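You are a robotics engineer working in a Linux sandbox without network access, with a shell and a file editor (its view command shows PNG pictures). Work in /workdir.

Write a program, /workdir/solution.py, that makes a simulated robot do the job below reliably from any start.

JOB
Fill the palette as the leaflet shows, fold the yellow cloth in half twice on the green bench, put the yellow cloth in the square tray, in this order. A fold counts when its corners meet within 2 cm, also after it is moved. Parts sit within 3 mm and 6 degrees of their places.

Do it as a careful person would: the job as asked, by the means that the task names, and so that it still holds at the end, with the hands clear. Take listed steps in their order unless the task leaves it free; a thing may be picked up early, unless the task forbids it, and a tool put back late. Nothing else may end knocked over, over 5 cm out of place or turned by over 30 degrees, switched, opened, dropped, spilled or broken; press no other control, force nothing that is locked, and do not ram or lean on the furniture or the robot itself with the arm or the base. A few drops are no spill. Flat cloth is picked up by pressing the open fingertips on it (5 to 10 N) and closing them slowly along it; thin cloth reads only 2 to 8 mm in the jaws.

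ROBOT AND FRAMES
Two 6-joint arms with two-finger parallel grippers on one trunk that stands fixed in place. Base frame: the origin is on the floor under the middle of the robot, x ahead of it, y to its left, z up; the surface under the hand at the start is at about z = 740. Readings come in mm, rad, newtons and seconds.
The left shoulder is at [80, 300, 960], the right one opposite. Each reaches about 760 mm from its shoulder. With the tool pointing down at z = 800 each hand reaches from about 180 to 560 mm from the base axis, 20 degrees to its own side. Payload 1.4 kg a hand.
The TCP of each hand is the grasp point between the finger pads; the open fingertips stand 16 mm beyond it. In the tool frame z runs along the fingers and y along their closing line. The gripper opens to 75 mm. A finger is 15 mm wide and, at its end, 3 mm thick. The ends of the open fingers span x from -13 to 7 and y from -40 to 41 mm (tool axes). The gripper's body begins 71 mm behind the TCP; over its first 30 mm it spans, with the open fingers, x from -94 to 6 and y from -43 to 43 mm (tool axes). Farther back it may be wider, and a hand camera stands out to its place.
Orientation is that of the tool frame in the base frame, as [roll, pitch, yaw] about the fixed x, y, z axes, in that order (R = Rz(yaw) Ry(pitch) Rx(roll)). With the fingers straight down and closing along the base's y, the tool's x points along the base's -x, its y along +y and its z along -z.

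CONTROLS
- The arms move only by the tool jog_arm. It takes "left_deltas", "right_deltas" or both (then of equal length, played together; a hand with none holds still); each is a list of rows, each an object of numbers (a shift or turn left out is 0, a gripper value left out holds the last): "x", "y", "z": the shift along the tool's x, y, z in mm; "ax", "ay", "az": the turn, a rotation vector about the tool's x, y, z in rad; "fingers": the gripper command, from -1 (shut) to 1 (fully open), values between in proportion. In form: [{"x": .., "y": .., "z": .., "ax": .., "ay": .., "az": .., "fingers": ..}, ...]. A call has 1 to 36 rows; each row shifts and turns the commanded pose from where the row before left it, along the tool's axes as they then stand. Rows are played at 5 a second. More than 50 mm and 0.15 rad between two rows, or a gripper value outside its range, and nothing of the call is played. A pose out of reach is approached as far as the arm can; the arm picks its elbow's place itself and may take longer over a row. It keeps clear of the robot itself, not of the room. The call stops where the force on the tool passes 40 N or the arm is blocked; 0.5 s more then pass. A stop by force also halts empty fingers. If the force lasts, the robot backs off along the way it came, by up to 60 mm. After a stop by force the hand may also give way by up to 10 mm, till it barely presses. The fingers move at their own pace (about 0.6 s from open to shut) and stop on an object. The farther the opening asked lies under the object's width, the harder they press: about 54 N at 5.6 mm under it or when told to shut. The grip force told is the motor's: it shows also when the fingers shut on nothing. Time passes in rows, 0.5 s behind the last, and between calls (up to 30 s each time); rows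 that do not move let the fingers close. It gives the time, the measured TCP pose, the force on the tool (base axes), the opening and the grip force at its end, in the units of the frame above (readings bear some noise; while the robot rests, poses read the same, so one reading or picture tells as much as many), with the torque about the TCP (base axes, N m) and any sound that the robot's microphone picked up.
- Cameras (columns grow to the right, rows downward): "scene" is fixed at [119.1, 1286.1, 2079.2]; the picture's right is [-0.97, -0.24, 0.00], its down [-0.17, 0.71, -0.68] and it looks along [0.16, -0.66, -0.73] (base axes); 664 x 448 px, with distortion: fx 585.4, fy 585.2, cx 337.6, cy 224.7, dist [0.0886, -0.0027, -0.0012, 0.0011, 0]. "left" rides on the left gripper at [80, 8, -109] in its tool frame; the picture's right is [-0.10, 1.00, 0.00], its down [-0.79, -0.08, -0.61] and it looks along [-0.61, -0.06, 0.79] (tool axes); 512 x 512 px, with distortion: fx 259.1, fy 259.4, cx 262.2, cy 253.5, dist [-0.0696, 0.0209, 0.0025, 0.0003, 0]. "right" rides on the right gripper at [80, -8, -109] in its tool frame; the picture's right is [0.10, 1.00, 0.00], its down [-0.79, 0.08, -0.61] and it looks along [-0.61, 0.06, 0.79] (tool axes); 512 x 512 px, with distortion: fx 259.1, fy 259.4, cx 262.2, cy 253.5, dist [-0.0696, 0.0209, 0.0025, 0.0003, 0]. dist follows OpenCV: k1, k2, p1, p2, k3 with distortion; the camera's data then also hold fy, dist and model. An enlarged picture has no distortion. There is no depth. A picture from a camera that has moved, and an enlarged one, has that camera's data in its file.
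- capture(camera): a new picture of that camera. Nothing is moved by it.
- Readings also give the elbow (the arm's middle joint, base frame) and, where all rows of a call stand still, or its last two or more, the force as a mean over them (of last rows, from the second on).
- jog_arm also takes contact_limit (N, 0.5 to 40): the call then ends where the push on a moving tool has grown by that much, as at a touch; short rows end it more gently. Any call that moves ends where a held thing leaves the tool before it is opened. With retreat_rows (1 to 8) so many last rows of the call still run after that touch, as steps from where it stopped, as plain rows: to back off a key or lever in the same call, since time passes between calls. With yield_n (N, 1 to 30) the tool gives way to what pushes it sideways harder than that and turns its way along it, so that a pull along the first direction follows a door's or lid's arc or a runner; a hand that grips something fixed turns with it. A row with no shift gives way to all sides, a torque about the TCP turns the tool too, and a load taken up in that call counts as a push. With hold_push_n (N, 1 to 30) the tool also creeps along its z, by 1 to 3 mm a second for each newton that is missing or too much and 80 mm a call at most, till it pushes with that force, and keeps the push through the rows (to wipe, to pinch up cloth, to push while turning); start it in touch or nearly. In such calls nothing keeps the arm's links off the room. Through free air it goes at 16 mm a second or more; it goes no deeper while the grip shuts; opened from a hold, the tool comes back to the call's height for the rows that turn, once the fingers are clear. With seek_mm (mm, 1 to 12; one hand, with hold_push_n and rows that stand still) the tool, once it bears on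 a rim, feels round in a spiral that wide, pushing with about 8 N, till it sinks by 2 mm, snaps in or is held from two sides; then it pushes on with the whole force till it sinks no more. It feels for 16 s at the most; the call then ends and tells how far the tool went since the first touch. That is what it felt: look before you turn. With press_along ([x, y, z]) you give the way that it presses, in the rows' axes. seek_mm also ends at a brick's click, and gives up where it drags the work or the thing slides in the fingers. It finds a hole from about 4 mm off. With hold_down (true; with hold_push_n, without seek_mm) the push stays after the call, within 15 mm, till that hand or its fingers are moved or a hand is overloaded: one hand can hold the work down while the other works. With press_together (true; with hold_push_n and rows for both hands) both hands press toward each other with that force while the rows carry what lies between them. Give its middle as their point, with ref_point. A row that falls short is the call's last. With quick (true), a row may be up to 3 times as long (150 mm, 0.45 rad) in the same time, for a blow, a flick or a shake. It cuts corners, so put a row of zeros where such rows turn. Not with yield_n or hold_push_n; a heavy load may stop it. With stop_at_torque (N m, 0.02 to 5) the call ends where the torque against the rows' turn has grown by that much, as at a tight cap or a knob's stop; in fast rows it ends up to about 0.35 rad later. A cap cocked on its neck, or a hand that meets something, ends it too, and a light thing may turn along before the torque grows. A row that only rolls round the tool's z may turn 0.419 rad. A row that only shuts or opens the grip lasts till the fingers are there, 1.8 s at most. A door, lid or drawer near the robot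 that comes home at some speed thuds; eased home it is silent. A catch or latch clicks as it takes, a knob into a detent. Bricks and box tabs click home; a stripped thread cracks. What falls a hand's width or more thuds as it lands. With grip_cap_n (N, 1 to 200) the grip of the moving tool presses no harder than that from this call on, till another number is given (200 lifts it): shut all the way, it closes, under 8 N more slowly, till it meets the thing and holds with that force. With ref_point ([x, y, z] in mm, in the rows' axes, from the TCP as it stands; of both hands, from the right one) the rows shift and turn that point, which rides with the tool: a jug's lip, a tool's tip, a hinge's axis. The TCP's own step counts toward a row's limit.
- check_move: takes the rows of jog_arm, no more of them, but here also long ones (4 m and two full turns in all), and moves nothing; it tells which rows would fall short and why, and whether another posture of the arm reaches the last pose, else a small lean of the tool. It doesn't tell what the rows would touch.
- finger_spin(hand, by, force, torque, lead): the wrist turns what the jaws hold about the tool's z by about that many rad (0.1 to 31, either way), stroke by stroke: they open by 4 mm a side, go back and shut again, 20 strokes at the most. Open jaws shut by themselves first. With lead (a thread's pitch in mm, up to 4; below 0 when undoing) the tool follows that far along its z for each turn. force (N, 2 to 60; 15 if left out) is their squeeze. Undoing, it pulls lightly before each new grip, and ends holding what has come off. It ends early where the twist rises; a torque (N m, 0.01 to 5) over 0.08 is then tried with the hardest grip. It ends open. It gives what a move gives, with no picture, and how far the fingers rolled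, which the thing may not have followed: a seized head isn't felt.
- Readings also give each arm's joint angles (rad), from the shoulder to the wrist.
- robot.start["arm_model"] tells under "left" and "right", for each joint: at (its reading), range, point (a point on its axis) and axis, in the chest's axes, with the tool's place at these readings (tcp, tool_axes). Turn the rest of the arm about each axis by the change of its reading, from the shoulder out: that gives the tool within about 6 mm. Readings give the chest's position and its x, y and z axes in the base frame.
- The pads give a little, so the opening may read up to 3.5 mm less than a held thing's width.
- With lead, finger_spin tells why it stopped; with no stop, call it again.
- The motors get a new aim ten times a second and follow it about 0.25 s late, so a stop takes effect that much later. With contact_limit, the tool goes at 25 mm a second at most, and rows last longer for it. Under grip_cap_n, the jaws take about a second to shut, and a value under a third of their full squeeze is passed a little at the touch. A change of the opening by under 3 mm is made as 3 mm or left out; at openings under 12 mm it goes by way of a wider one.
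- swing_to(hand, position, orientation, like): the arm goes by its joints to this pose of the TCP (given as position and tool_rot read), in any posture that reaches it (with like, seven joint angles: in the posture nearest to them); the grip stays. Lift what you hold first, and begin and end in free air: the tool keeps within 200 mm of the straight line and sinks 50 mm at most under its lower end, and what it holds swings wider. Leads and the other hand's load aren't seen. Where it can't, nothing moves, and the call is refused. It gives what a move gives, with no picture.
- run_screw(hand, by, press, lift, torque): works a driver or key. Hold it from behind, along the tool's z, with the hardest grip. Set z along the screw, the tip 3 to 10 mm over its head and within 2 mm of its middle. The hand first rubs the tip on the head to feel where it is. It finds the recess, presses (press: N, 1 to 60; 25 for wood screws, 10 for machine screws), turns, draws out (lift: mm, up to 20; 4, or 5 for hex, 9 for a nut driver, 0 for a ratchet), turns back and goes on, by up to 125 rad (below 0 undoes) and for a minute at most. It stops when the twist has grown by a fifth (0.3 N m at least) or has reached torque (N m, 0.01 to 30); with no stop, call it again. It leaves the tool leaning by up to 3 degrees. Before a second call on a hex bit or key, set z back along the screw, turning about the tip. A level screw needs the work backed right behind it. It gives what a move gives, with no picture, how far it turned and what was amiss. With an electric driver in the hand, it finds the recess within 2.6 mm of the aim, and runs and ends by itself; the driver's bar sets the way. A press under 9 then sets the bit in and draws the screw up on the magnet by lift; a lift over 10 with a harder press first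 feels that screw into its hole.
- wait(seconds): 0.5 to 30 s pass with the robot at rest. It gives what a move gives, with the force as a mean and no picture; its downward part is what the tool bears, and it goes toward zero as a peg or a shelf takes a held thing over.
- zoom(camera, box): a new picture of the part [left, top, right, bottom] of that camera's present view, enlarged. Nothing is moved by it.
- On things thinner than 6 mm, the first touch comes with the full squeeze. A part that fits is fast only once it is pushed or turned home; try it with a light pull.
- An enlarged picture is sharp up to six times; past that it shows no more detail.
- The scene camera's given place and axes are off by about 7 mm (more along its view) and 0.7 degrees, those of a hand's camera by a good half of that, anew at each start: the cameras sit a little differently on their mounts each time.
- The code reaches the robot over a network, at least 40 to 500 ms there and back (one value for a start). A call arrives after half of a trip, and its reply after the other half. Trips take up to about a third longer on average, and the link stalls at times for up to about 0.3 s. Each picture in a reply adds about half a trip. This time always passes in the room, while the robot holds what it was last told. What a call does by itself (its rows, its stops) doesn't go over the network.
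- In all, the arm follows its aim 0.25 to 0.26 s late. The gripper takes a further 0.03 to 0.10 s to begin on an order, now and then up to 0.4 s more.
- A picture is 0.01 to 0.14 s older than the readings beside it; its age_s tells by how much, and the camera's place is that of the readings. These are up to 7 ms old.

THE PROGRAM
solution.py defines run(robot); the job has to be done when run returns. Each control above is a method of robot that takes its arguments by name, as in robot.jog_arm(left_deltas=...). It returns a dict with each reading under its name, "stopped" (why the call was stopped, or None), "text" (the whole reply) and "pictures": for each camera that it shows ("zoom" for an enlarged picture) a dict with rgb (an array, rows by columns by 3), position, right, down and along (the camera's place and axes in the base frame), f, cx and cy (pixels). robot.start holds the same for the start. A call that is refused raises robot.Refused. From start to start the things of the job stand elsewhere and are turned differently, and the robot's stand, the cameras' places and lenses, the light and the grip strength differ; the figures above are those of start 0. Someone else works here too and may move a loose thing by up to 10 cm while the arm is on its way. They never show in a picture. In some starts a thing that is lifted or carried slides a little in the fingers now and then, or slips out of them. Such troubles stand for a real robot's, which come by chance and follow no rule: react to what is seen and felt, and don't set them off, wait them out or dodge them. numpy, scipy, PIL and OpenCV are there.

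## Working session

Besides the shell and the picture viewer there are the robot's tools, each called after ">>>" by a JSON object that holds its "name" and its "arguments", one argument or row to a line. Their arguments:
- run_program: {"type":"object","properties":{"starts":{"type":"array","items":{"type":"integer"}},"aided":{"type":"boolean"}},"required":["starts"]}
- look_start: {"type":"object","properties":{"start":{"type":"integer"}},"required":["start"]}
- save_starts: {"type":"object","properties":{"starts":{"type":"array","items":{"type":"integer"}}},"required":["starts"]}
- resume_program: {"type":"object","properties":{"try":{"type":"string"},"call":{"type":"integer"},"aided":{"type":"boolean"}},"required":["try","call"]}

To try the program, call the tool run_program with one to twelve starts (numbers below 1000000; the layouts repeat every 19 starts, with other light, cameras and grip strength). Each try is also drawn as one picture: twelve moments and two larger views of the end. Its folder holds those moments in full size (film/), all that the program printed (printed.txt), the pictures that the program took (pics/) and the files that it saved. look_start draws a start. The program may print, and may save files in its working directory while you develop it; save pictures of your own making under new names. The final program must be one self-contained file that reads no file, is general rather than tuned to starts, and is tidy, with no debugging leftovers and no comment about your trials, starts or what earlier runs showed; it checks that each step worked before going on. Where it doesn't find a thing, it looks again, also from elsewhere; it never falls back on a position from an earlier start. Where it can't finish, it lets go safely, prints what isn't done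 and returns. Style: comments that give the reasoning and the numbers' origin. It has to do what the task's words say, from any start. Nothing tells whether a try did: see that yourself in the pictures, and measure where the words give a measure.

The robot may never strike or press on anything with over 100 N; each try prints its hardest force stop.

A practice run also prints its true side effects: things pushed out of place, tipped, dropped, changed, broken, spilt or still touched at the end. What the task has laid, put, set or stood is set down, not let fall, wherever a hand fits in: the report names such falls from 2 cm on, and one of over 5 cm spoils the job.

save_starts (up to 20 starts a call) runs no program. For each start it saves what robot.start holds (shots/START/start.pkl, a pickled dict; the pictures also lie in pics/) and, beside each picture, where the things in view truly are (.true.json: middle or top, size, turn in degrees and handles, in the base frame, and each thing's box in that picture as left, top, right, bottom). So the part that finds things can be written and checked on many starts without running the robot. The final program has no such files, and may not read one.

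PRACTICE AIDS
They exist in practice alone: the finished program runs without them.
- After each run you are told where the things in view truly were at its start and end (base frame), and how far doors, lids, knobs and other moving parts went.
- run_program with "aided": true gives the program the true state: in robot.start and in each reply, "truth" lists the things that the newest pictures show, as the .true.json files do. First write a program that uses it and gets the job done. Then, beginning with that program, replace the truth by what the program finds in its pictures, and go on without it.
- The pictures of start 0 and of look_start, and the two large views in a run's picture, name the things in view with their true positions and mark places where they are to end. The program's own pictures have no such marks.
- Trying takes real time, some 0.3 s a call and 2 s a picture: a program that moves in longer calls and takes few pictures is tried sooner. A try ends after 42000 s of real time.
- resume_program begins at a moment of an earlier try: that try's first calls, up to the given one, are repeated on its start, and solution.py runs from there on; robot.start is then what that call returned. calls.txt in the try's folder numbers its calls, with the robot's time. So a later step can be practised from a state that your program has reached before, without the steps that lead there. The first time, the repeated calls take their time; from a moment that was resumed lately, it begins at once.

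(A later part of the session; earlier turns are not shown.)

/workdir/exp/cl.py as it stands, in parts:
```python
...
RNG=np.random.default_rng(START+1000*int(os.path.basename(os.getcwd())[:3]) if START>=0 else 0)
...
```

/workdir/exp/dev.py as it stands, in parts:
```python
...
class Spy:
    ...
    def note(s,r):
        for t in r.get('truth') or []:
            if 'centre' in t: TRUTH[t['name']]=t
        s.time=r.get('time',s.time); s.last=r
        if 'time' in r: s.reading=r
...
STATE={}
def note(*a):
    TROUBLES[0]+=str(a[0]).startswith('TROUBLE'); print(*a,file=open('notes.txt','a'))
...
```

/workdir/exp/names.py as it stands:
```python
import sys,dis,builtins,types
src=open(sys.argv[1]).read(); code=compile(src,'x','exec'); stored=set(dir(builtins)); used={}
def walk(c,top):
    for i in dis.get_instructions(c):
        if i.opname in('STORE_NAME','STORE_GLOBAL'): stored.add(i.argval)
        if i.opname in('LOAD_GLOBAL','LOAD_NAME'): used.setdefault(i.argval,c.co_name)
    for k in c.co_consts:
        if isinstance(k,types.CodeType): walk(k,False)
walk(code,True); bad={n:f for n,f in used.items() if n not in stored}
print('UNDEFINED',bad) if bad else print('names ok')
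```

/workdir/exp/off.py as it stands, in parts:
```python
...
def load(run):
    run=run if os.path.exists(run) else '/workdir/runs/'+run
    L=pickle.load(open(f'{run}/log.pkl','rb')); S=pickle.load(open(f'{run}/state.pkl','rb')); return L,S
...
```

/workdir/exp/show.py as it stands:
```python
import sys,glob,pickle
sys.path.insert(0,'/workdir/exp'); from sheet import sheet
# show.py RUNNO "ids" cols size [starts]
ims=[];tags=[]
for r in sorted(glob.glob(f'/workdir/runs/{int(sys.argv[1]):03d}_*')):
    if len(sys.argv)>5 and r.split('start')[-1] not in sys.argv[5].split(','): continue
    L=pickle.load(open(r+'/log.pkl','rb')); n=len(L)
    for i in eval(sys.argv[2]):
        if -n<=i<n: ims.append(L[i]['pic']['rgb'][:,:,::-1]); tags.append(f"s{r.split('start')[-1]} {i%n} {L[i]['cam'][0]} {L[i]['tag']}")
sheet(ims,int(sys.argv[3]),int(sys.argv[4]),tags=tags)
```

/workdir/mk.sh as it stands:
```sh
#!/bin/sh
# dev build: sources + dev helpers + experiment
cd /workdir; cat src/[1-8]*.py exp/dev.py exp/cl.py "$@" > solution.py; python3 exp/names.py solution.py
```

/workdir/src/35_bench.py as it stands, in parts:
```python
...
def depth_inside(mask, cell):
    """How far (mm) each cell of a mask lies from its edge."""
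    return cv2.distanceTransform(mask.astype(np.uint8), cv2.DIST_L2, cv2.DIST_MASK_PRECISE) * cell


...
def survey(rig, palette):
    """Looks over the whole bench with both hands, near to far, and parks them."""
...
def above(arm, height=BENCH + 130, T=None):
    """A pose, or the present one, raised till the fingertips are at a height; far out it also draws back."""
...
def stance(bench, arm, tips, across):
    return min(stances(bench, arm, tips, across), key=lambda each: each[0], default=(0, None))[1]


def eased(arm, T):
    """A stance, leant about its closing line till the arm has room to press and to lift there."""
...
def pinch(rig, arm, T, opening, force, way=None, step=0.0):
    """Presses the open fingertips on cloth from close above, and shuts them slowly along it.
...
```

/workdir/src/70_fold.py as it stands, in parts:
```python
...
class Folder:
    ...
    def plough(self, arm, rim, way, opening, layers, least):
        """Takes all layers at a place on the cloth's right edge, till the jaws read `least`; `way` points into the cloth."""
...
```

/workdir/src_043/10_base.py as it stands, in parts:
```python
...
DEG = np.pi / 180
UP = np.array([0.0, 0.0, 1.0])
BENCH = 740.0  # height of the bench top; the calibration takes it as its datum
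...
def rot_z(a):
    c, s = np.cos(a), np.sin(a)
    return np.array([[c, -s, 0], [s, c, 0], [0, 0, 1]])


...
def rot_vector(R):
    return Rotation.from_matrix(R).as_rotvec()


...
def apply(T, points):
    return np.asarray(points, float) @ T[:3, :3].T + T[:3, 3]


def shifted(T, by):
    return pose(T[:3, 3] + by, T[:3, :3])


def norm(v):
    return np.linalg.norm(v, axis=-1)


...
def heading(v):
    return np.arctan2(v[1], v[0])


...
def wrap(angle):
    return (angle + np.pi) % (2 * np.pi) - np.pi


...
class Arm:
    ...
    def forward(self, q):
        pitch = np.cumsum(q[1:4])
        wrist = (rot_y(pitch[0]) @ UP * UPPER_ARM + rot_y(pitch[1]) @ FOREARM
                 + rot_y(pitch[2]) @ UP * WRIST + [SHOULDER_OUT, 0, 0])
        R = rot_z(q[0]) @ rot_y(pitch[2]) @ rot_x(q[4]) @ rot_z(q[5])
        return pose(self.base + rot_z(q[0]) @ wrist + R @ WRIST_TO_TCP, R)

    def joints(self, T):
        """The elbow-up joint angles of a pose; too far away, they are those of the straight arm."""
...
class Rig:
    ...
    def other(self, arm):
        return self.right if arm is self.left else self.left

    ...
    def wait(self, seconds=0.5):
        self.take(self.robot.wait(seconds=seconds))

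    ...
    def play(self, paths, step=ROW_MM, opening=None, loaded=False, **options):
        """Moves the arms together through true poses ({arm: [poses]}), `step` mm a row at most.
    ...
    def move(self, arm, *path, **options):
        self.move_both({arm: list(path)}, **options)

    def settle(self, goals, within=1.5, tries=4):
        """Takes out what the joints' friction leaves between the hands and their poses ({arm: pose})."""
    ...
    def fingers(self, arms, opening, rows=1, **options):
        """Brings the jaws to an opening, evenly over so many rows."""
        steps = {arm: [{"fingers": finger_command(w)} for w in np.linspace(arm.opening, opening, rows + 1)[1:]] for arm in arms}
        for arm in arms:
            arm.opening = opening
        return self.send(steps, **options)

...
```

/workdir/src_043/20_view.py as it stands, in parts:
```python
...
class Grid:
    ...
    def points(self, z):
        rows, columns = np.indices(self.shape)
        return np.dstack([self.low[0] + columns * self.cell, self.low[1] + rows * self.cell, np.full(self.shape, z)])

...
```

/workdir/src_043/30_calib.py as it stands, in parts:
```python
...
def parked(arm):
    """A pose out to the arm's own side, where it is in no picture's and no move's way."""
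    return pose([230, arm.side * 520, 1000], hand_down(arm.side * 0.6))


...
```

```bash
cd /workdir
cat > exp/e28.py <<'E'
def main(rig,pal):
    LIMIT[:]=[rig.robot.time+400,4,time.time()-T0+900]
    b=survey(rig,pal); room=depth_inside(b.bare,3.0); P=b.grid.points(BENCH); out=[]
    def rec(a):
        r=rig.robot.reading; n=a.name
        return dict(q=r[n+'_joint angles'],read=a.read.copy(),aim=a.aim.copy(),F=r[n+'_ft_force'],M=r[n+'_ft_torque'],pose=a.pose)
    for a in rig.arms:
        rig.move(rig.other(a),above(rig.other(a)),parked(rig.other(a)))
        cand=P[(room>40)&(P[...,0]>280)&(P[...,0]<470)&(abs(P[...,1])<230)&(norm(P[...,:2]-a.base[:2])<540)]
        for k in range(4):
            if not len(cand): break
            p=cand[RNG.integers(len(cand))]; T=stance(b,a,p,[np.pi/2,0][k%2])
            if T is None: continue
            try:
                T=eased(a,T); rig.move(a,above(a,BENCH+110),above(a,BENCH+110,T),shifted(T,UP*10),opening=36); rig.settle({a:shifted(T,UP*10)},1.5,3); R=[rec(a)]
                for d in (2,12,22):
                    rig.play({a:[shifted(T,-UP*d)]},step=6,loaded=True); rig.wait(0.5); R.append(rec(a))
                rig.fingers([a],0,9); rig.wait(.5); R.append(rec(a))
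                rig.play({a:[shifted(T,UP*20)]},step=10,opening=36); R.append(rec(a))
                rig.move(a,shifted(T,UP*10)); rig.settle({a:shifted(T,UP*10)},1.5,3); R.append(rec(a))
                pinch(rig,a,T,36,7.0); R.append(rec(a)); rig.play({a:[shifted(T,UP*40)]},step=15)
                out.append(dict(arm=a.name,T=T,R=R))
            except Disturbed as e: note('x',e)
    STATE['out']=out; print(len(out))
E
./mk.sh exp/e28.py
```

```text
UNDEFINED {'DEV_H': 'fold_once', 'IDX': 'scoop', 'DEV_HELD': 'scoop', 'DEV_FROM': 'fold_again', 'DEV_STEP': 'fold_again', 'DEV_FLAP2': 'fold_again', 'DEV_SCENE': 'fold_again'}
```

>>> {"name": "run_program", "arguments": {
  "starts": [0,9,13],
  "aided": true
}}

```text
start 0: the program ran to its end; ended at 258 s after 185 calls; force stops 0; side effects: none; picture: runs/045_start0/film.png
truly, at the start (base frame, mm): china palette middle [254.0, 324.0, 748.0], turned -87.0 degrees; yellow paint pan middle [501.0, 333.0, 749.0], turned 176.0 degrees; orange paint pan middle [309.0, 170.0, 749.0], turned 100.0 degrees; red paint pan middle [450.0, 298.0, 758.0], turned 0.0 degrees; purple paint pan middle [443.0, 368.0, 758.0], turned 105.0 degrees; blue paint pan middle [463.0, 200.0, 755.0], turned -171.0 degrees; green paint pan middle [395.0, 299.0, 758.0], turned 86.0 degrees; brown paint pan middle [467.0, 443.0, 758.0], turned 19.0 degrees; black paint pan middle [366.0, 158.0, 749.0], turned -22.0 degrees; yellow cloth middle [393.0, 13.0, 759.0], its own corners [[321.0, 6.0, 741.0], [405.0, -57.0, 741.0], [456.0, -59.0, 741.0], [457.0, 156.0, 741.0]], 27% lying open; green bench top [550.0, 250.0, 740.0], turned -90.0 degrees; square tray top [305.0, -291.0, 745.0], turned -82.0 degrees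; pan board middle [415.0, 330.0, 744.0], turned -90.0 degrees; square tray middle [305.0, -291.0, 755.0], turned -82.0 degrees
truly, at the end (base frame, mm): china palette middle [254.0, 324.0, 748.0], turned -87.0 degrees; yellow paint pan middle [501.0, 333.0, 749.0], turned 176.0 degrees; red paint pan middle [450.0, 298.0, 758.0], turned 0.0 degrees; purple paint pan middle [443.0, 368.0, 758.0], turned 105.0 degrees; blue paint pan middle [463.0, 200.0, 755.0], turned -171.0 degrees; brown paint pan middle [467.0, 443.0, 758.0], turned 19.0 degrees; yellow cloth middle [391.0, 6.0, 757.0], its own corners [[320.0, 4.0, 741.0], [410.0, -66.0, 741.0], [460.0, -59.0, 741.0], [443.0, 153.0, 741.0]], 27% lying open; green bench top [550.0, 250.0, 740.0], turned -90.0 degrees; square tray top [305.0, -291.0, 745.0], turned -82.0 degrees; square tray middle [305.0, -291.0, 755.0], turned -82.0 degrees; pan board middle [415.0, 330.0, 744.0], turned -90.0 degrees
8
real 388 258.4

start 9: the program ran to its end; ended at 271 s after 185 calls; force stops 0; side effects: none; picture: runs/045_start9/film.png
truly, at the start (base frame, mm): china palette middle [354.0, 339.0, 748.0], turned -90.0 degrees; yellow paint pan middle [645.0, 393.0, 749.0], turned -19.0 degrees; orange paint pan middle [433.0, 200.0, 749.0], turned -57.0 degrees; red paint pan middle [541.0, 381.0, 758.0], turned -19.0 degrees; purple paint pan middle [480.0, 474.0, 758.0], turned -90.0 degrees; blue paint pan middle [550.0, 285.0, 758.0], turned -90.0 degrees; green paint pan middle [502.0, 204.0, 749.0], turned -137.0 degrees; brown paint pan middle [569.0, 480.0, 758.0], turned -53.0 degrees; black paint pan middle [480.0, 348.0, 758.0], turned -90.0 degrees; yellow cloth middle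 [432.0, 95.0, 759.0], its own corners [[364.0, 108.0, 741.0], [425.0, 18.0, 741.0], [474.0, 13.0, 741.0], [548.0, 186.0, 743.0]], 24% lying open; green bench top [650.0, 300.0, 740.0], turned -90.0 degrees; square tray top [395.0, -236.0, 745.0], turned -99.0 degrees; pan board middle [515.0, 380.0, 744.0], turned -90.0 degrees; square tray middle [395.0, -236.0, 755.0], turned -99.0 degrees
truly, at the end (base frame, mm): china palette middle [354.0, 339.0, 748.0], turned -90.0 degrees; yellow paint pan middle [645.0, 393.0, 749.0], turned -19.0 degrees; orange paint pan middle [433.0, 200.0, 749.0], turned -57.0 degrees; red paint pan middle [541.0, 381.0, 758.0], turned -19.0 degrees; purple paint pan middle [480.0, 474.0, 758.0], turned -90.0 degrees; blue paint pan middle [550.0, 285.0, 758.0], turned -90.0 degrees; green paint pan middle [502.0, 204.0, 749.0], turned -137.0 degrees; brown paint pan middle [569.0, 480.0, 758.0], turned -53.0 degrees; black paint pan middle [480.0, 348.0, 758.0], turned -90.0 degrees; yellow cloth middle [432.0, 95.0, 759.0], its own corners [[364.0, 108.0, 741.0], [425.0, 18.0, 741.0], [474.0, 13.0, 741.0], [548.0, 186.0, 743.0]], 24% lying open; green bench top [650.0, 300.0, 740.0], turned -90.0 degrees; square tray middle [395.0, -236.0, 755.0], turned -99.0 degrees; pan board middle [515.0, 380.0, 744.0], turned -90.0 degrees
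8
real 249 271.1

start 13: the program ran to its end; ended at 254 s after 172 calls; force stops 0; side effects: none; picture: runs/045_start13/film.png
truly, at the start (base frame, mm): china palette middle [255.0, 420.0, 748.0], turned -90.0 degrees; yellow paint pan middle [546.0, 397.0, 749.0], turned -39.0 degrees; orange paint pan middle [370.0, 258.0, 749.0], turned -64.0 degrees; red paint pan middle [481.0, 353.0, 758.0], turned 84.0 degrees; purple paint pan middle [380.0, 524.0, 758.0], turned -90.0 degrees; blue paint pan middle [437.0, 274.0, 749.0], turned 174.0 degrees; green paint pan middle [389.0, 447.0, 758.0], turned 32.0 degrees; brown paint pan middle [450.0, 524.0, 758.0], turned -90.0 degrees; black paint pan middle [306.0, 261.0, 749.0], turned 117.0 degrees; yellow cloth middle [414.0, 134.0, 762.0], its own corners [[350.0, 165.0, 741.0], [386.0, 59.0, 741.0], [440.0, 40.0, 741.0], [502.0, 245.0, 741.0]], 27% lying open; green bench top [550.0, 350.0, 740.0], turned -90.0 degrees; square tray top [283.0, -150.0, 745.0], turned -87.0 degrees; square tray middle [283.0, -150.0, 755.0], turned -87.0 degrees; pan board middle [415.0, 430.0, 744.0], turned -90.0 degrees
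truly, at the end (base frame, mm): china palette middle [255.0, 420.0, 748.0], turned -90.0 degrees; yellow paint pan middle [546.0, 397.0, 749.0], turned -39.0 degrees; orange paint pan middle [370.0, 258.0, 749.0], turned -64.0 degrees; red paint pan middle [481.0, 353.0, 758.0], turned 84.0 degrees; purple paint pan middle [380.0, 524.0, 758.0], turned -90.0 degrees; blue paint pan middle [437.0, 274.0, 749.0], turned 174.0 degrees; green paint pan middle [389.0, 447.0, 758.0], turned 32.0 degrees; brown paint pan middle [450.0, 524.0, 758.0], turned -90.0 degrees; black paint pan middle [306.0, 261.0, 749.0], turned 117.0 degrees; yellow cloth middle [414.0, 135.0, 762.0], its own corners [[350.0, 165.0, 741.0], [384.0, 59.0, 741.0], [440.0, 40.0, 741.0], [502.0, 245.0, 741.0]], 27% lying open; green bench top [550.0, 350.0, 740.0], turned -90.0 degrees; square tray top [283.0, -150.0, 745.0], turned -87.0 degrees; square tray middle [283.0, -150.0, 755.0], turned -87.0 degrees; pan board middle [415.0, 430.0, 744.0], turned -90.0 degrees
8
real 250 254.2
```

```bash
cd /workdir; cat > exp/k1.py <<'E'
import pickle,glob,sys
exec(open('src/10_base.py').read()); np.set_printoptions(precision=2,suppress=True,linewidth=200)
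TIPS=np.array([1.,0,16])
class A(Arm):
    def __init__(s,name): s.name=name; s.side=1 if name=='left' else -1; s.base=np.array([60.,300.*s.side,960.])
def jac(a,q,pt=np.zeros(3)):
    T=a.forward(q); J=np.zeros((6,6))
    for i in range(6):
        U=a.forward(q+1e-5*np.eye(6)[i]); J[:3,i]=(apply(U,pt)-apply(T,pt))/1e-5; J[3:,i]=rot_vector(U[:3,:3]@T[:3,:3].T)/1e-5
    return J
X=[];Y=[];D=[]
for f in sorted(glob.glob('runs/045_start*/state.pkl')):
    for o in pickle.load(open(f,'rb'))['out']:
        a=A(o['arm']); R=o['R']; D.append((a,o))
        for r in R[1:5]:
            q=a.joints(r['read']); dq=a.joints(r['aim'])-q; J=jac(a,q); tau=J[:3].T@r['F']/1000+J[3:].T@r['M']
            X.append(dq);Y.append(tau)
        tp=lambda i:apply(R[i]['pose'],TIPS)-apply(o['T'],TIPS); h=heading(o['T'][:3,3]-a.base); L=lambda v:(rot_z(-h)@v).round(1)
        print(a.name[0],'r',round(norm(o['T'][:2,3]-a.base[:2])),'close',round(wrap(heading(o['T'][:3,1])-h)/DEG),'lean %.2f'%np.arccos(-o['T'][2,2]),'| press',L(tp(3)),'F',L(R[3]['F']),'shut',L(tp(4)),'F',L(R[4]['F']),'| pinch',L(tp(7)),'F',L(R[7]['F']))
X=np.array(X);Y=np.array(Y)
for i in range(6):
    c=np.polyfit(X[:,i],Y[:,i],1); print(i,c,np.corrcoef(X[:,i],Y[:,i])[0,1].round(2),X[:,i].std().round(4))
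E
python3 exp/k1.py
```

```text
l r 414 close 147 lean 0.00 | press [ 1.6 -0.1  3.1] F [-2.7  0.9 10.6] shut [2.3 0.6 3.1] F [-0.6  0.2 10.5] | pinch [ 3.7 -1.5  3.3] F [-1.6  0.6  7.9]
l r 418 close 57 lean 0.00 | press [ 0.9 -0.3  3.6] F [-0.5  0.5  9.6] shut [-2.  -5.3  3.4] F [-1.9 -2.  10.8] | pinch [-0.7 -4.2  3.6] F [-1.3 -0.4  8.8]
l r 343 close 138 lean 0.00 | press [0.3 0.  2.1] F [-1.7  0.8 12.2] shut [0.6 0.9 1.9] F [-2.   1.1 13.1] | pinch [ 3.1 -1.3  2.6] F [-0.7  0.9  8.7]
l r 332 close 45 lean 0.00 | press [-0.2 -0.6  2. ] F [-2.5  0.2 15.9] shut [-1.6 -3.1  1.8] F [-2.4 -2.  15.6] | pinch [-1.3 -1.7  2.4] F [-1.2 -0.1  8.4]
r r 443 close 34 lean 0.00 | press [ 0.2  0.  -0.4] F [-3.1  0.6  8.9] shut [-1.4 -1.  -0.5] F [-3.1 -0.1  9.2] | pinch [-2.1 -1.4 -0.5] F [ 0.1 -0.7  9.2]
r r 481 close 122 lean 0.00 | press [1.4 1.4 1.4] F [-0.1 -0.1  7.8] shut [1.5 3.1 1.1] F [-2.1  1.2  7.4] | pinch [2.7 0.7 1.4] F [-0.1  0.3  6.3]
r r 457 close 32 lean 0.00 | press [ 1.1 -0.5  0.1] F [-1.8  0.5  8.1] shut [-1.2 -1.5 -0. ] F [-1.  -0.7  9.3] | pinch [-1.5 -0.6  0.1] F [-1.4 -1.2  6.8]
r r 403 close 155 lean 0.00 | press [ 1.2 -0.  -2.2] F [-2.   0.7  8.8] shut [-0.8  1.4 -2.5] F [-1.6  1.  10.4] | pinch [-2.4  2.1 -2.4] F [-2.1  0.9  8.3]
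l r 493 close 131 lean 0.00 | press [ 2.  -0.6 -0.4] F [-0.1 -0.1  7.5] shut [ 1.7  1.1 -0.8] F [0.7 1.1 7.5] | pinch [ 3.6 -0.2 -1.1] F [-4.3  0.1  6.7]
l r 444 close 41 lean 0.00 | press [-0.8  0.1 -0.5] F [-3.  -0.1  8.9] shut [-1.5 -1.6 -0.5] F [-2.3 -0.7  9.9] | pinch [-2.2 -2.4 -0.2] F [-3.5 -0.5  8.1]
l r 493 close 128 lean 0.00 | press [ 0.8 -0.8 -0.8] F [ 1.2 -0.1  7.7] shut [-0.1  1.1 -0.5] F [0.2 0.8 7.4] | pinch [ 4.5 -1.1 -1.1] F [-2.1 -0.   6.9]
l r 291 close 40 lean 0.00 | press [-0.1  0.5 -0.7] F [-1.6 -0.9 19.4] shut [-1.4 -1.4 -0.8] F [-2.9 -2.2 18.8] | pinch [-0.5 -0.5  0.3] F [-0.5 -1.4  7.6]
r r 456 close 47 lean 0.00 | press [ 0.4  0.2 -2.5] F [-1.8 -0.5  7.1] shut [-0.1 -1.  -2.5] F [-0.2 -1.1  8.3] | pinch [ 0.5 -1.2 -2.5] F [-4.6  0.3  8.6]
r r 489 close 118 lean 0.07 | press [ 0.9 -1.   0.7] F [0.  0.8 7.6] shut [ 2.5 -0.2  0.7] F [-2.8  0.9  8.5] | pinch [3.8 0.3 0.9] F [-1.3  0.6  7.2]
r r 423 close 32 lean 0.00 | press [ 0.5 -0.8 -1.4] F [-2.4  0.2  8.9] shut [ 0.5 -1.2 -1.3] F [-1.4  0.3  7.7] | pinch [ 1.  -0.7 -1.2] F [-0.4 -1.2  7.7]
r r 446 close 151 lean 0.00 | press [ 0.2  0.1 -2.6] F [-1.   0.4  8.2] shut [-0.8  1.3 -2.9] F [-0.5  1.   8.8] | pinch [ 0.9  1.1 -2.7] F [-0.6  1.2  8. ]
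l r 356 close 137 lean 0.00 | press [ 1.9 -0.1  2.7] F [-3.4  2.5 15.9] shut [3.1 0.1 2.9] F [-2.5  0.8 15.5] | pinch [2.7 0.1 3.3] F [-0.7  1.7  9.5]
l r 487 close 47 lean 0.07 | press [ 2.2 -0.3  4. ] F [-0.1 -0.1  7.6] shut [ 0.  -3.   4.1] F [-2.9  0.1  6.6] | pinch [ 0.7 -2.1  3.6] F [-3.8 -1.5  7.5]
l r 405 close 142 lean 0.00 | press [ 1.1 -1.3  3.4] F [-3.7  1.5 11.7] shut [ 3.7 -1.4  3.6] F [-0.7  0.3 12.4] | pinch [ 4.9 -0.2  3.8] F [-1.1  0.4  7.5]
l r 415 close 51 lean 0.00 | press [0.3 0.2 3.7] F [-2.2 -1.1 10.9] shut [ 1.9 -0.4  3.7] F [-2.1 -1.6 10.3] | pinch [ 0.5 -1.5  4. ] F [-0.4 -0.2  7.8]
r r 451 close 57 lean 0.00 | press [ 1.9 -0.6 -0.6] F [ 0.1 -0.3  8.1] shut [ 2.1 -2.5 -0.5] F [-1.4 -0.3  8. ] | pinch [ 1.7 -1.8 -0.9] F [-1.4 -0.3 10.2]
r r 410 close 128 lean 0.00 | press [1.7 1.2 0.4] F [-0.8 -0.5  8.6] shut [2.1 1.8 0.4] F [-0.7  0.2  8.1] | pinch [3.7 1.  0.4] F [-0.5  0.7  8.1]
r r 443 close 58 lean 0.00 | press [ 2.1 -0.5 -0.6] F [0.1 0.7 6.7] shut [ 0.9 -3.3 -0.4] F [-0.8  0.5  7. ] | pinch [ 2.2 -1.5 -0.5] F [-0.5 -0.9  7.6]
r r 393 close 130 lean 0.00 | press [ 1.2 -0.7 -0. ] F [-3.   0.8 10.6] shut [1.9 0.4 0.2] F [-2.7  0.4 10.1] | pinch [2.  0.5 0.4] F [-0.  -0.3  9.3]
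0 [-42.53   0.05] -0.4 0.003
1 [-65.65  -0.48] -0.89 0.0176
2 [-29.48  -0.45] -0.5 0.0095
3 [-11.13   0.06] -0.72 0.0239
4 [-14.78  -0.01] -0.49 0.0043
5 [-7.29  0.01] -0.41 0.0041
```

```bash
cd /workdir; cat >> exp/k1.py <<'E'
X=[];Y=[]
for a,o in D:
    v=[]
    for r in o['R'][1:5]:
        q=a.joints(r['read']); dq=a.joints(r['aim'])-q; J=jac(a,q); v.append((dq,J[:3].T@r['F']/1000+J[3:].T@r['M']))
    for i in (1,2,3): X.append(v[i][0]-v[0][0]);Y.append(v[i][1]-v[0][1])
X=np.array(X);Y=np.array(Y)
for i in range(6): print(i,'K',(-(X[:,i]@Y[:,i])/(X[:,i]@X[:,i])).round(1),(-(Y[:,i]@Y[:,i])/(X[:,i]@Y[:,i])).round(1),np.corrcoef(X[:,i],Y[:,i])[0,1].round(2),X[:,i].std().round(4))
for a,o in D[:12]:
    R=o['R']; print([ (r['F'][2], round(apply(r['pose'],TIPS)[2]-740,1)) for r in R[:6]], (a.joints(R[0]['aim'])-a.joints(R[0]['read'])).round(3)*1000)
E
python3 exp/k1.py | tail -18; cat exp/rs.py exp/res.py 2>/dev/null | head -60; cat dry.sh; grep -n "gather" -i src_034/*.py exp/e20.py | head
```

```text
0 K 54.3 257.3 -0.47 0.0029
1 K 74.6 77.8 -0.83 0.0106
2 K 53.9 85.0 -0.31 0.0066
3 K 11.7 14.6 -0.39 0.0151
4 K 9.3 89.8 -0.43 0.0045
5 K 9.8 32.5 -0.54 0.0045
[(0.0, np.float64(10.9)), (1.8, np.float64(4.5)), (5.7, np.float64(3.7)), (10.6, np.float64(3.1)), (10.5, np.float64(3.1)), (-1.1, np.float64(16.0))] [-1. -0.  3. -2. -0.  0.]
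[(-1.4, np.float64(8.3)), (2.7, np.float64(4.5)), (4.7, np.float64(3.9)), (9.6, np.float64(3.6)), (10.8, np.float64(3.4)), (-1.4, np.float64(17.1))] [-1. -1. -3.  2. -2. -0.]
[(0.5, np.float64(9.7)), (3.2, np.float64(3.4)), (7.5, np.float64(2.5)), (12.2, np.float64(2.1)), (13.1, np.float64(1.9)), (-0.9, np.float64(19.0))] [ 1.  1. -3.  2.  1.  2.]
[(0.2, np.float64(10.0)), (3.6, np.float64(2.8)), (10.9, np.float64(2.3)), (15.9, np.float64(2.0)), (15.6, np.float64(1.8)), (-0.8, np.float64(17.5))] [ 2. -1.  1.  0.  1.  1.]
[(-0.2, np.float64(10.5)), (1.2, np.float64(0.3)), (4.2, np.float64(-0.1)), (8.9, np.float64(-0.4)), (9.2, np.float64(-0.5)), (-0.8, np.float64(14.8))] [-1.  3. -5.  4. -1. -1.]
[(-0.8, np.float64(9.7)), (1.8, np.float64(2.2)), (5.0, np.float64(1.6)), (7.8, np.float64(1.4)), (7.4, np.float64(1.1)), (-0.6, np.float64(13.1))] [ 0. -3.  6. -5.  2.  2.]
[(0.2, np.float64(8.0)), (2.3, np.float64(1.1)), (5.1, np.float64(0.7)), (8.1, np.float64(0.1)), (9.3, np.float64(-0.0)), (-0.1, np.float64(15.6))] [-1. -3.  1.  1. -2.  1.]
[(0.2, np.float64(9.8)), (0.1, np.float64(-0.5)), (4.9, np.float64(-1.9)), (8.8, np.float64(-2.2)), (10.4, np.float64(-2.5)), (-0.1, np.float64(15.1))] [ 0. -3.  5. -1.  0.  1.]
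[(0.4, np.float64(9.8)), (2.5, np.float64(0.8)), (4.0, np.float64(0.0)), (7.5, np.float64(-0.4)), (7.5, np.float64(-0.8)), (-1.0, np.float64(11.7))] [ 0. -3.  5. -3. -1. -2.]
[(0.0, np.float64(9.7)), (1.5, np.float64(0.9)), (4.9, np.float64(0.1)), (8.9, np.float64(-0.5)), (9.9, np.float64(-0.5)), (-0.9, np.float64(16.2))] [ 1.  3. -8.  5.  3. -2.]
[(-0.4, np.float64(8.9)), (0.9, np.float64(0.9)), (4.6, np.float64(-0.0)), (7.7, np.float64(-0.8)), (7.4, np.float64(-0.5)), (-0.3, np.float64(11.8))] [ -1. -10.  17. -11.  -0.   2.]
[(0.4, np.float64(9.4)), (4.4, np.float64(0.8)), (11.9, np.float64(-0.0)), (19.4, np.float64(-0.7)), (18.8, np.float64(-0.8)), (-0.1, np.float64(15.6))] [-0. -1. -0. -0.  1.  1.]
def restore(rig,pal,run,seen=-1):
    "a Folder as it was in an earlier run, with the cloth of its FOLD1 look"
    import re
    d=f'/workdir/runs/{run}_start{START}'; L=pickle.load(open(d+'/log.pkl','rb')); txt=open(d+'/notes.txt').read()
    def mk(l):
        a=getattr(rig,l['cam']); r,w=a.read,a.width; a.read=l['read']; a.width=l['width']; v=View(l['pic'],a); a.read,a.width=r,w; return v
    ns=list(map(int,re.findall(r' log (\d+) t',txt.split('\nFOLD1')[0])))
    F=Folder(rig,pal); F.bench=Bench([mk(l) for l in L[ns[0]-10:ns[0]-4]],pal); F.tray=find_tray(F.bench.views); F.tray_home=find_tray([mk(l) for l in L[:6]])
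    F.place=np.array(re.findall(r'room \[([^\]]*)\]',txt)[-1].split(),float); F.cloth=Cloth([mk(l) for l in L[ns[seen]-4:ns[seen]]])
    for k,v in L[ns[seen]-1]['truth'].items(): TRUTH.setdefault(k,v)
    return F
def restore(rig,pal,run,call):
    "a Folder as it stood behind the first fold of an earlier run; looked at once, then cached"
    import re
    global survey; f=f'/workdir/cal/res_{run}_{START}_{call}.pkl'; F=Folder(rig,pal); FAKE='Fake' in str(type(rig.robot.r))
    def mk(l):
        a=getattr(rig,l['cam']); r,w=a.read,a.width; a.read=l['read']; a.width=l['width']; v=View(l['pic'],a); a.read,a.width=r,w; return v
    if not os.path.exists(f):
        start={a:a.pose for a in rig.arms}; survey(rig,pal); see_cloth(rig,np.array([365,20,BENCH])); pickle.dump(LOG[:6]+LOG[-4:],open(f,'wb')); LOG.clear()
    L=pickle.load(open(f,'rb')); TRUTH.update(L[-1]['truth']); sv=survey
    B=Bench([mk(l) for l in L[:6]],pal); survey=lambda *a:B; F.make_room(); survey=sv
    F.cloth=Cloth([mk(l) for l in L[-4:]])
    txt=open(f'/workdir/runs/{run}_start{START}/notes.txt').read(); m=re.findall(r'FOLD1 L1 (\[.*?\]) 2-1 (\[.*?\]) \| L4 (\[.*?\]) 3-4 (\[.*?\])',txt)[0]
    a,b,c,d=[np.array(eval(x),float) for x in m]; C=own(); IDX[:]=[int(norm(C-p).argmin()) for p in (a,a+b,c+d,c)]
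    return F
#!/bin/sh
# dry run of a resumed experiment, then the real build
cd /workdir; ./mk.sh exp/common.py exp/res.py $1 >/dev/null; python3 exp/t6.py ${2:-25} | sed 's/np.float64//g' | cut -c1-150
exp/e20.py:31:def gather(F,low,way):
exp/e20.py:36:    pinch(rig,a,T,opening,PRESS,-way,4*LAYER); report('  gathered'); note('   w',a.width,'opening',opening,'slid',tips_of(a.pose)-tips_of(T))
exp/e20.py:71:        TAG[0]='gather'; gather(F,low,way); views(F,L,low); print('gather',np.round(report('GATHER')))
```

```bash
cd /workdir; cat src/60_clothsee.py; cat exp/e26.py; grep -n "FOLD1\|DROPPED" runs/044_start*/notes.txt | cut -c1-170
```

```text
# ------------------------------------------------------------------ seeing the cloth

SIDE = 308.0           # of the square cloth, measured on pictures of it spread out
CLOTH_TOP = BENCH + 1.5


class Tip:
    """A point of the cloth's outline in one picture, as it would lie if it were flat on the bench."""

    def __init__(self, view, one, other):
        """`one` and `other` are the outline's points on its two sides, from the tip outward."""
        lines = []
        for side in (one[3:], other[3:]):
            middle = side.mean(0)
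            along = np.linalg.svd(side - middle)[2][0]
            lines.append((middle, along * np.sign(along @ (side[-1] - side[0]))))
        (a, self.first), (b, self.second) = lines
        meet = a + self.first * np.linalg.lstsq(np.column_stack([self.first, -self.second]), b - a, rcond=None)[0][0]
        self.blunt = norm(meet - one[0])
        self.bent = max(np.std(np.cross(side - middle, along)[:, 2]) for side, (middle, along) in zip((one[3:], other[3:]), lines))
        self.point = meet if self.blunt < 3 else one[0]
        self.inward = unit(self.first + self.second)
        self.angle = np.arccos(np.clip(self.first @ self.second, -1, 1))
        self.view = view
        # A real corner that lies flat is square, straight to 0.25 mm and sharp to 1.5 mm; the end of a fold is rounder.
        self.doubt = (abs(self.angle - np.pi / 2) / (35 * DEG) + max(0, self.bent - 0.25) / 0.5 + max(0, self.blunt - 1.5) / 1.5)


def tips_in(view, reach=22):
    """The pointed parts of the cloth's outline, each judged by `reach` mm on both sides."""
    yellow = cv2.morphologyEx(materials(view)[2].astype(np.uint8), cv2.MORPH_OPEN, np.ones((2, 2), np.uint8))
    clear = cv2.erode(view.clear_of_hand().astype(np.uint8), np.ones((5, 5), np.uint8), borderValue=0)
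    tips = []
    for contour in cv2.findContours(yellow, cv2.RETR_EXTERNAL, cv2.CHAIN_APPROX_NONE)[0]:
        if cv2.contourArea(contour) < 1000:
            continue
        pixels = ndimage.gaussian_filter1d(contour[:, 0].astype(float), 1.0, axis=0, mode="wrap")
        points = view.on_plane(pixels, CLOTH_TOP)
        run = np.r_[0, np.cumsum(norm(np.diff(points, axis=0)))]
        steps = np.arange(0, run[-1], 1.0)
        free = np.interp(steps, run, sample(clear, pixels)) > 0.99
        points = np.column_stack([np.interp(steps, run, column) for column in points.T])
        sense = np.sign(np.cross(points, np.roll(points, -1, axis=0))[:, 2].sum())
        turn = 0
        for span in (reach // 3, reach):
            back, ahead = points - np.roll(points, span, axis=0), np.roll(points, -span, axis=0) - points
            turn = turn + sense * np.arctan2(np.cross(back, ahead)[:, 2], (back * ahead).sum(1)) / 2
        peaks = (turn == ndimage.maximum_filter1d(turn, reach, mode="wrap")) & (turn > 45 * DEG)
        for index in np.flatnonzero(peaks & ndimage.minimum_filter1d(free, reach + 1, mode="wrap")):
            sides = [(index + way * np.arange(reach)) % len(points) for way in (-1, 1)]
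            tips.append(Tip(view, *(points[side[free[side]]] for side in sides)))
    return tips


def crossing(sightings):
    """Where the rays (view, point on the bench) meet, and by how much they miss that place."""
    across = [np.eye(3) - np.outer(ray, ray) for ray in (unit(point - view.pose[:3, 3]) for view, point in sightings)]
    points = [point for _, point in sightings]
    lowest = 0.003 * np.outer(UP, UP)  # a lone ray ends on the bench
    meet = np.linalg.solve(sum(across) + lowest, sum(A @ point for A, point in zip(across, points)) + lowest @ points[0])
    return meet, max(norm(A @ (meet - point)) for A, point in zip(across, points))


class Corner:
    """Where the rays to some tips meet, and how doubtful it is that a real corner lies flat there."""

    def __init__(self, tips):
        self.point, self.miss = crossing([(tip.view, tip.point) for tip in tips])
        self.height = self.point[2] - CLOTH_TOP
        self.inward = unit(sum(tip.inward for tip in tips))
        lone = len({tip.view.arm for tip in tips}) == 1
        self.doubt = np.median([tip.doubt for tip in tips]) + max(0, self.height - 6) / 15 + 0.7 * lone
        self.point[2] = BENCH


class End:
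    """A place to take the cloth by: a `flat` corner, or else something pointed. Its merit tells how likely a corner is in it."""

    def __init__(self, point, inward, merit, flat=False, height=0.0):
        self.point, self.inward, self.merit, self.flat, self.height = point, inward, merit, flat, max(height, 0)


class Cloth:
    """The cloth as pictures from several places show it."""

    grid = Grid((100, -600), (800, 600), 2.0)

    def __init__(self, views):
        grid = self.grid
        yellow, other = np.zeros((2,) + grid.shape)
        for view in views:
            mask = ndimage.binary_fill_holes(materials(view)[2])
            yellow += view.from_above(mask, grid, CLOTH_TOP)
            other += view.from_above(view.clear_of_hand(4) & ~mask, grid, CLOTH_TOP)
        self.mask = ndimage.binary_fill_holes(largest_part(ndimage.binary_opening(yellow > other + 0.4, iterations=2)))
        self.points = grid.points(BENCH)[self.mask]
        self.area = len(self.points) * grid.cell ** 2
        if self.area < 4000:
            raise Disturbed("the cloth is nowhere to be seen")
        self.middle = self.points.mean(0)
        self.whole = (yellow + other)[ndimage.binary_dilation(self.mask, iterations=2)].min() > 0.3
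        to_cloth = depth_inside(~self.mask, grid.cell)
        tips = sorted((tip for view in views for tip in tips_in(view) if grid.sample(to_cloth, tip.point[None])[0] < 25), key=lambda tip: tip.doubt)
        self.corners = []
        while tips:
            same = [tips.pop(0)]
            for tip in sorted(tips, key=lambda tip: norm(tip.point - same[0].point)):
                joined = Corner(same + [tip])
                if all(tip.view is not each.view for each in same) and tip.inward @ same[0].inward > 0.6 and joined.miss < 5 and -12 < joined.height < 50:
                    same.append(tip)
                    tips.remove(tip)
            if all(norm(Corner(same).point - corner.point) > 12 for corner in self.corners):
                self.corners.append(Corner(same))

    def frame(self):
        """The corners of the smallest rectangle round the cloth: near right, far right, far left, near left."""
        box = np.array([at_height(xy, BENCH) for xy in cv2.boxPoints(cv2.minAreaRect(self.points[:, :2].astype(np.float32)))])
        return np.array(sorted(box, key=lambda corner: heading(corner - box.mean(0))))

    def lies_as(self, length, width):
        """Whether the outline fills a rectangle of about that size; the round of a fold adds some millimetres."""
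        frame = self.frame()
        sides = np.sort(norm(frame[:2] - frame[1:3]))
        return np.abs(sides - [width + 5, length + 5]).max() < 25 and self.area > 0.8 * sides.prod()

    def corner_near(self, point, within):
        return min((corner for corner in self.corners if norm(corner.point - point) < within), key=lambda corner: corner.doubt, default=None)

    def ends(self):
        """Flat corners, the narrow lobes that the corners of a heap roll up into, and what else is pointed."""
        grid, places, ends = self.grid, self.grid.points(BENCH), []
        # A disc of 30 mm radius that is moved about in the outline gets within 13 mm of a square corner.
        core = depth_inside(self.mask, grid.cell) > 30
        beyond = (depth_inside(~core, grid.cell) - 30) * self.mask
        labels, count = ndimage.label(beyond > 4)
        for cell in ndimage.maximum_position(beyond, labels, range(1, count + 1)):
            if beyond[cell] > 15 and core.any():
                point = places[cell]
                last = places[(labels == labels[cell]) & (beyond > beyond[cell] - 15)].mean(0)
                inward = unit(min(places[core], key=lambda place: norm(place - last)) - last)
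                ends.append(End(last + inward * ((point - last) @ inward), inward, min(beyond[cell], 45) / 30))
        for corner in self.corners:
            wedge = corner.point + 55 * np.array([level(heading(corner.inward) + turn) for turn in (-0.5, 0, 0.5)])
            flat = corner.doubt < 2 and grid.sample(self.mask, wedge).min() > 0.5
            merit = np.interp(corner.doubt, [0.6, 2, 6], [1.5, 0.6, 0.2]) if flat else np.interp(corner.doubt, [2, 6], [0.5, 0.2])
            rivals = [end for end in ends if norm(end.point - corner.point) < 35]
            if all(end.merit < merit for end in rivals):
                ends = [end for end in ends if end not in rivals] + [End(corner.point, corner.inward, merit, flat, corner.height)]
        return ends


def see_cloth(rig, middle):
    """Both hands look down on the cloth, on its near part and on its far part."""
    draw_back(rig)
    for _ in range(3):
        views = []
        for x in np.clip(middle[0] + np.array([-105, 10]), [255, 300], [400, 470]):
            places = {arm: np.array([x, np.clip(middle[1], -130, 130) + arm.side * 150, 1000]) for arm in rig.arms}
            rig.move_both({arm: [leaning(arm, place, 0.0)] for arm, place in places.items()}, opening=JAW)
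            views += [rig.look(arm, middle, 470) for arm in rig.arms]
        cloth = Cloth(views)
        if cloth.whole and norm(cloth.middle - middle) < 110:
            break
        middle = cloth.middle
    return cloth


def yellow_near(view, point, reach):
    """The places level with a point, and within a reach of it, at which a picture shows the nearest piece of cloth."""
    grid, z = Grid(point - reach, point + reach, 0.6), max(point[2], CLOTH_TOP)
    places = grid.points(z)
    distance = norm(places - point)
    yellow = ndimage.binary_opening(view.from_above(materials(view)[2], grid, z) > 0.5, iterations=2) & (distance < reach)
    labels, _ = ndimage.label(yellow)
    return places[yellow & (labels == labels.flat[np.where(yellow, distance, np.inf).argmin()])]


def outermost(view, point, outward, reach, band=np.inf):
    """The cloth's last point along a direction, near a point and within a band about the line through it; or None."""
    places = yellow_near(view, point, reach)
    places = places[abs((places - point) @ np.cross(UP, outward)) < band]
    if len(places) < 50:
        return None
    along = places @ outward
    last = places[along > along.max() - 0.7].mean(0)
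    return last if norm(last - point) < reach - 4 else None
DEV_FROM=24; DEV_BITE=34; DEV_LIFT=(52,12,6); DEV_IN=12; DEV_FLAP2=21; DEV_H2=16; DEV_SWEEP=(20,4)
def main(rig,pal):
    LIMIT[:]=[520,3,time.time()-T0+1500]; F=restore(rig,pal,'036',{25:158,9:174,0:173,38:180,47:164}[START]); L,R=rig.arms; t0=time.time()
    TAG[0]='fold2'; rig.wait(); low=F.fold_again()
    TAG[0]='stack'; print('fold2',np.round(report('FOLD2')),round(time.time()-t0))
    rig.move(R,above(R),parked(R)); views(F,L,low); DEV_SCENE(rig,low); report('LATER')
runs/044_start0/notes.txt:44:DROPPED L1 [282, 175, 753] 2-1 [19, -2, -10] | L4 [283, -137, 741] 3-4 [8, 8, 3] d [22, 12] top 758.0 log 32
runs/044_start0/notes.txt:53:FOLD1 L1 [282, 175, 753] 2-1 [19, -2, -10] | L4 [283, -137, 741] 3-4 [8, 8, 3] d [22, 12] top 758.0 log 40
runs/044_start10/notes.txt:48:DROPPED L1 [301, 173, 757] 2-1 [13, 8, -13] | L4 [267, -130, 743] 3-4 [25, -1, 1] d [20, 25] top 760.0 log 38
runs/044_start10/notes.txt:59:FOLD1 L1 [301, 173, 757] 2-1 [13, 8, -13] | L4 [267, -130, 743] 3-4 [25, -1, 1] d [20, 25] top 760.0 log 46
runs/044_start10/notes.txt:95:DROPPED L1 [304, 216, 741] 2-1 [12, -7, 10] | L4 [284, -98, 741] 3-4 [-8, 13, 0] d [17, 15] top 757.0 log 63
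runs/044_start10/notes.txt:111:FOLD1 L1 [304, 216, 741] 2-1 [12, -7, 10] | L4 [284, -98, 741] 3-4 [-8, 13, 0] d [17, 15] top 757.0 log 71
runs/044_start14/notes.txt:43:DROPPED L1 [269, 174, 755] 2-1 [-20, -9, 8] | L4 [280, -129, 743] 3-4 [6, 2, 2] d [23, 7] top 763.0 log 32
runs/044_start14/notes.txt:53:FOLD1 L1 [269, 174, 755] 2-1 [-20, -9, 8] | L4 [280, -129, 743] 3-4 [6, 2, 2] d [23, 7] top 763.0 log 40
runs/044_start14/notes.txt:90:DROPPED L1 [283, 211, 744] 2-1 [5, 2, 11] | L4 [284, -99, 741] 3-4 [3, 3, 3] d [12, 5] top 759.0 log 56
runs/044_start14/notes.txt:101:FOLD1 L1 [283, 211, 744] 2-1 [5, 2, 11] | L4 [284, -99, 741] 3-4 [3, 3, 3] d [12, 5] top 759.0 log 64
runs/044_start16/notes.txt:84:DROPPED L1 [278, 184, 743] 2-1 [6, 2, 3] | L4 [289, -126, 741] 3-4 [7, 3, 9] d [7, 12] top 761.0 log 58
runs/044_start16/notes.txt:92:FOLD1 L1 [278, 184, 743] 2-1 [6, 2, 3] | L4 [289, -126, 741] 3-4 [7, 3, 9] d [7, 12] top 761.0 log 66
runs/044_start17/notes.txt:73:DROPPED L1 [282, 161, 742] 2-1 [18, -2, 1] | L4 [285, -146, 745] 3-4 [10, 3, 5] d [18, 12] top 767.0 log 45
runs/044_start17/notes.txt:82:FOLD1 L1 [282, 161, 742] 2-1 [18, -2, 1] | L4 [285, -146, 745] 3-4 [10, 3, 5] d [18, 12] top 767.0 log 53
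runs/044_start2/notes.txt:42:DROPPED L1 [280, 178, 758] 2-1 [12, 5, -13] | L4 [270, -127, 749] 3-4 [20, 2, -5] d [18, 21] top 761.0 log 32
runs/044_start2/notes.txt:52:FOLD1 L1 [280, 178, 758] 2-1 [12, 5, -13] | L4 [270, -127, 749] 3-4 [20, 2, -5] d [18, 21] top 761.0 log 40
runs/044_start2/notes.txt:88:DROPPED L1 [281, 193, 741] 2-1 [8, -1, 25] | L4 [279, -118, 741] 3-4 [4, 8, 2] d [26, 9] top 766.0 log 57
runs/044_start2/notes.txt:97:FOLD1 L1 [281, 193, 741] 2-1 [8, -1, 25] | L4 [279, -118, 741] 3-4 [4, 8, 2] d [26, 9] top 766.0 log 65
runs/044_start3/notes.txt:43:DROPPED L1 [287, 175, 741] 2-1 [6, -15, 5] | L4 [291, -137, 741] 3-4 [24, 6, 11] d [17, 27] top 772.0 log 32
runs/044_start3/notes.txt:57:FOLD1 L1 [287, 175, 741] 2-1 [6, -15, 5] | L4 [291, -137, 741] 3-4 [24, 6, 11] d [17, 27] top 772.0 log 40
runs/044_start4/notes.txt:46:DROPPED L1 [312, 97, 741] 2-1 [1, 13, 9] | L4 [306, -196, 741] 3-4 [9, 15, 6] d [16, 18] top 764.0 log 34
runs/044_start4/notes.txt:54:FOLD1 L1 [312, 97, 741] 2-1 [1, 13, 9] | L4 [306, -196, 741] 3-4 [9, 15, 6] d [16, 18] top 764.0 log 42
runs/044_start6/notes.txt:48:DROPPED L1 [275, 161, 741] 2-1 [11, -2, 2] | L4 [285, -149, 741] 3-4 [12, -1, 6] d [11, 13] top 759.0 log 32
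runs/044_start6/notes.txt:58:FOLD1 L1 [275, 161, 741] 2-1 [11, -2, 2] | L4 [285, -149, 741] 3-4 [12, -1, 6] d [11, 13] top 759.0 log 40
runs/044_start9/notes.txt:45:DROPPED L1 [279, 176, 741] 2-1 [16, 2, 5] | L4 [278, -135, 741] 3-4 [17, 5, 4] d [17, 18] top 760.0 log 32
runs/044_start9/notes.txt:55:FOLD1 L1 [279, 176, 741] 2-1 [16, 2, 5] | L4 [278, -135, 741] 3-4 [17, 5, 4] d [17, 18] top 760.0 log 40
```

```bash
cd /workdir
python3 exp/show.py 044 "[32,33,34,35,36,38]" 6 330 6,9,0
```

```text
(no output)
```

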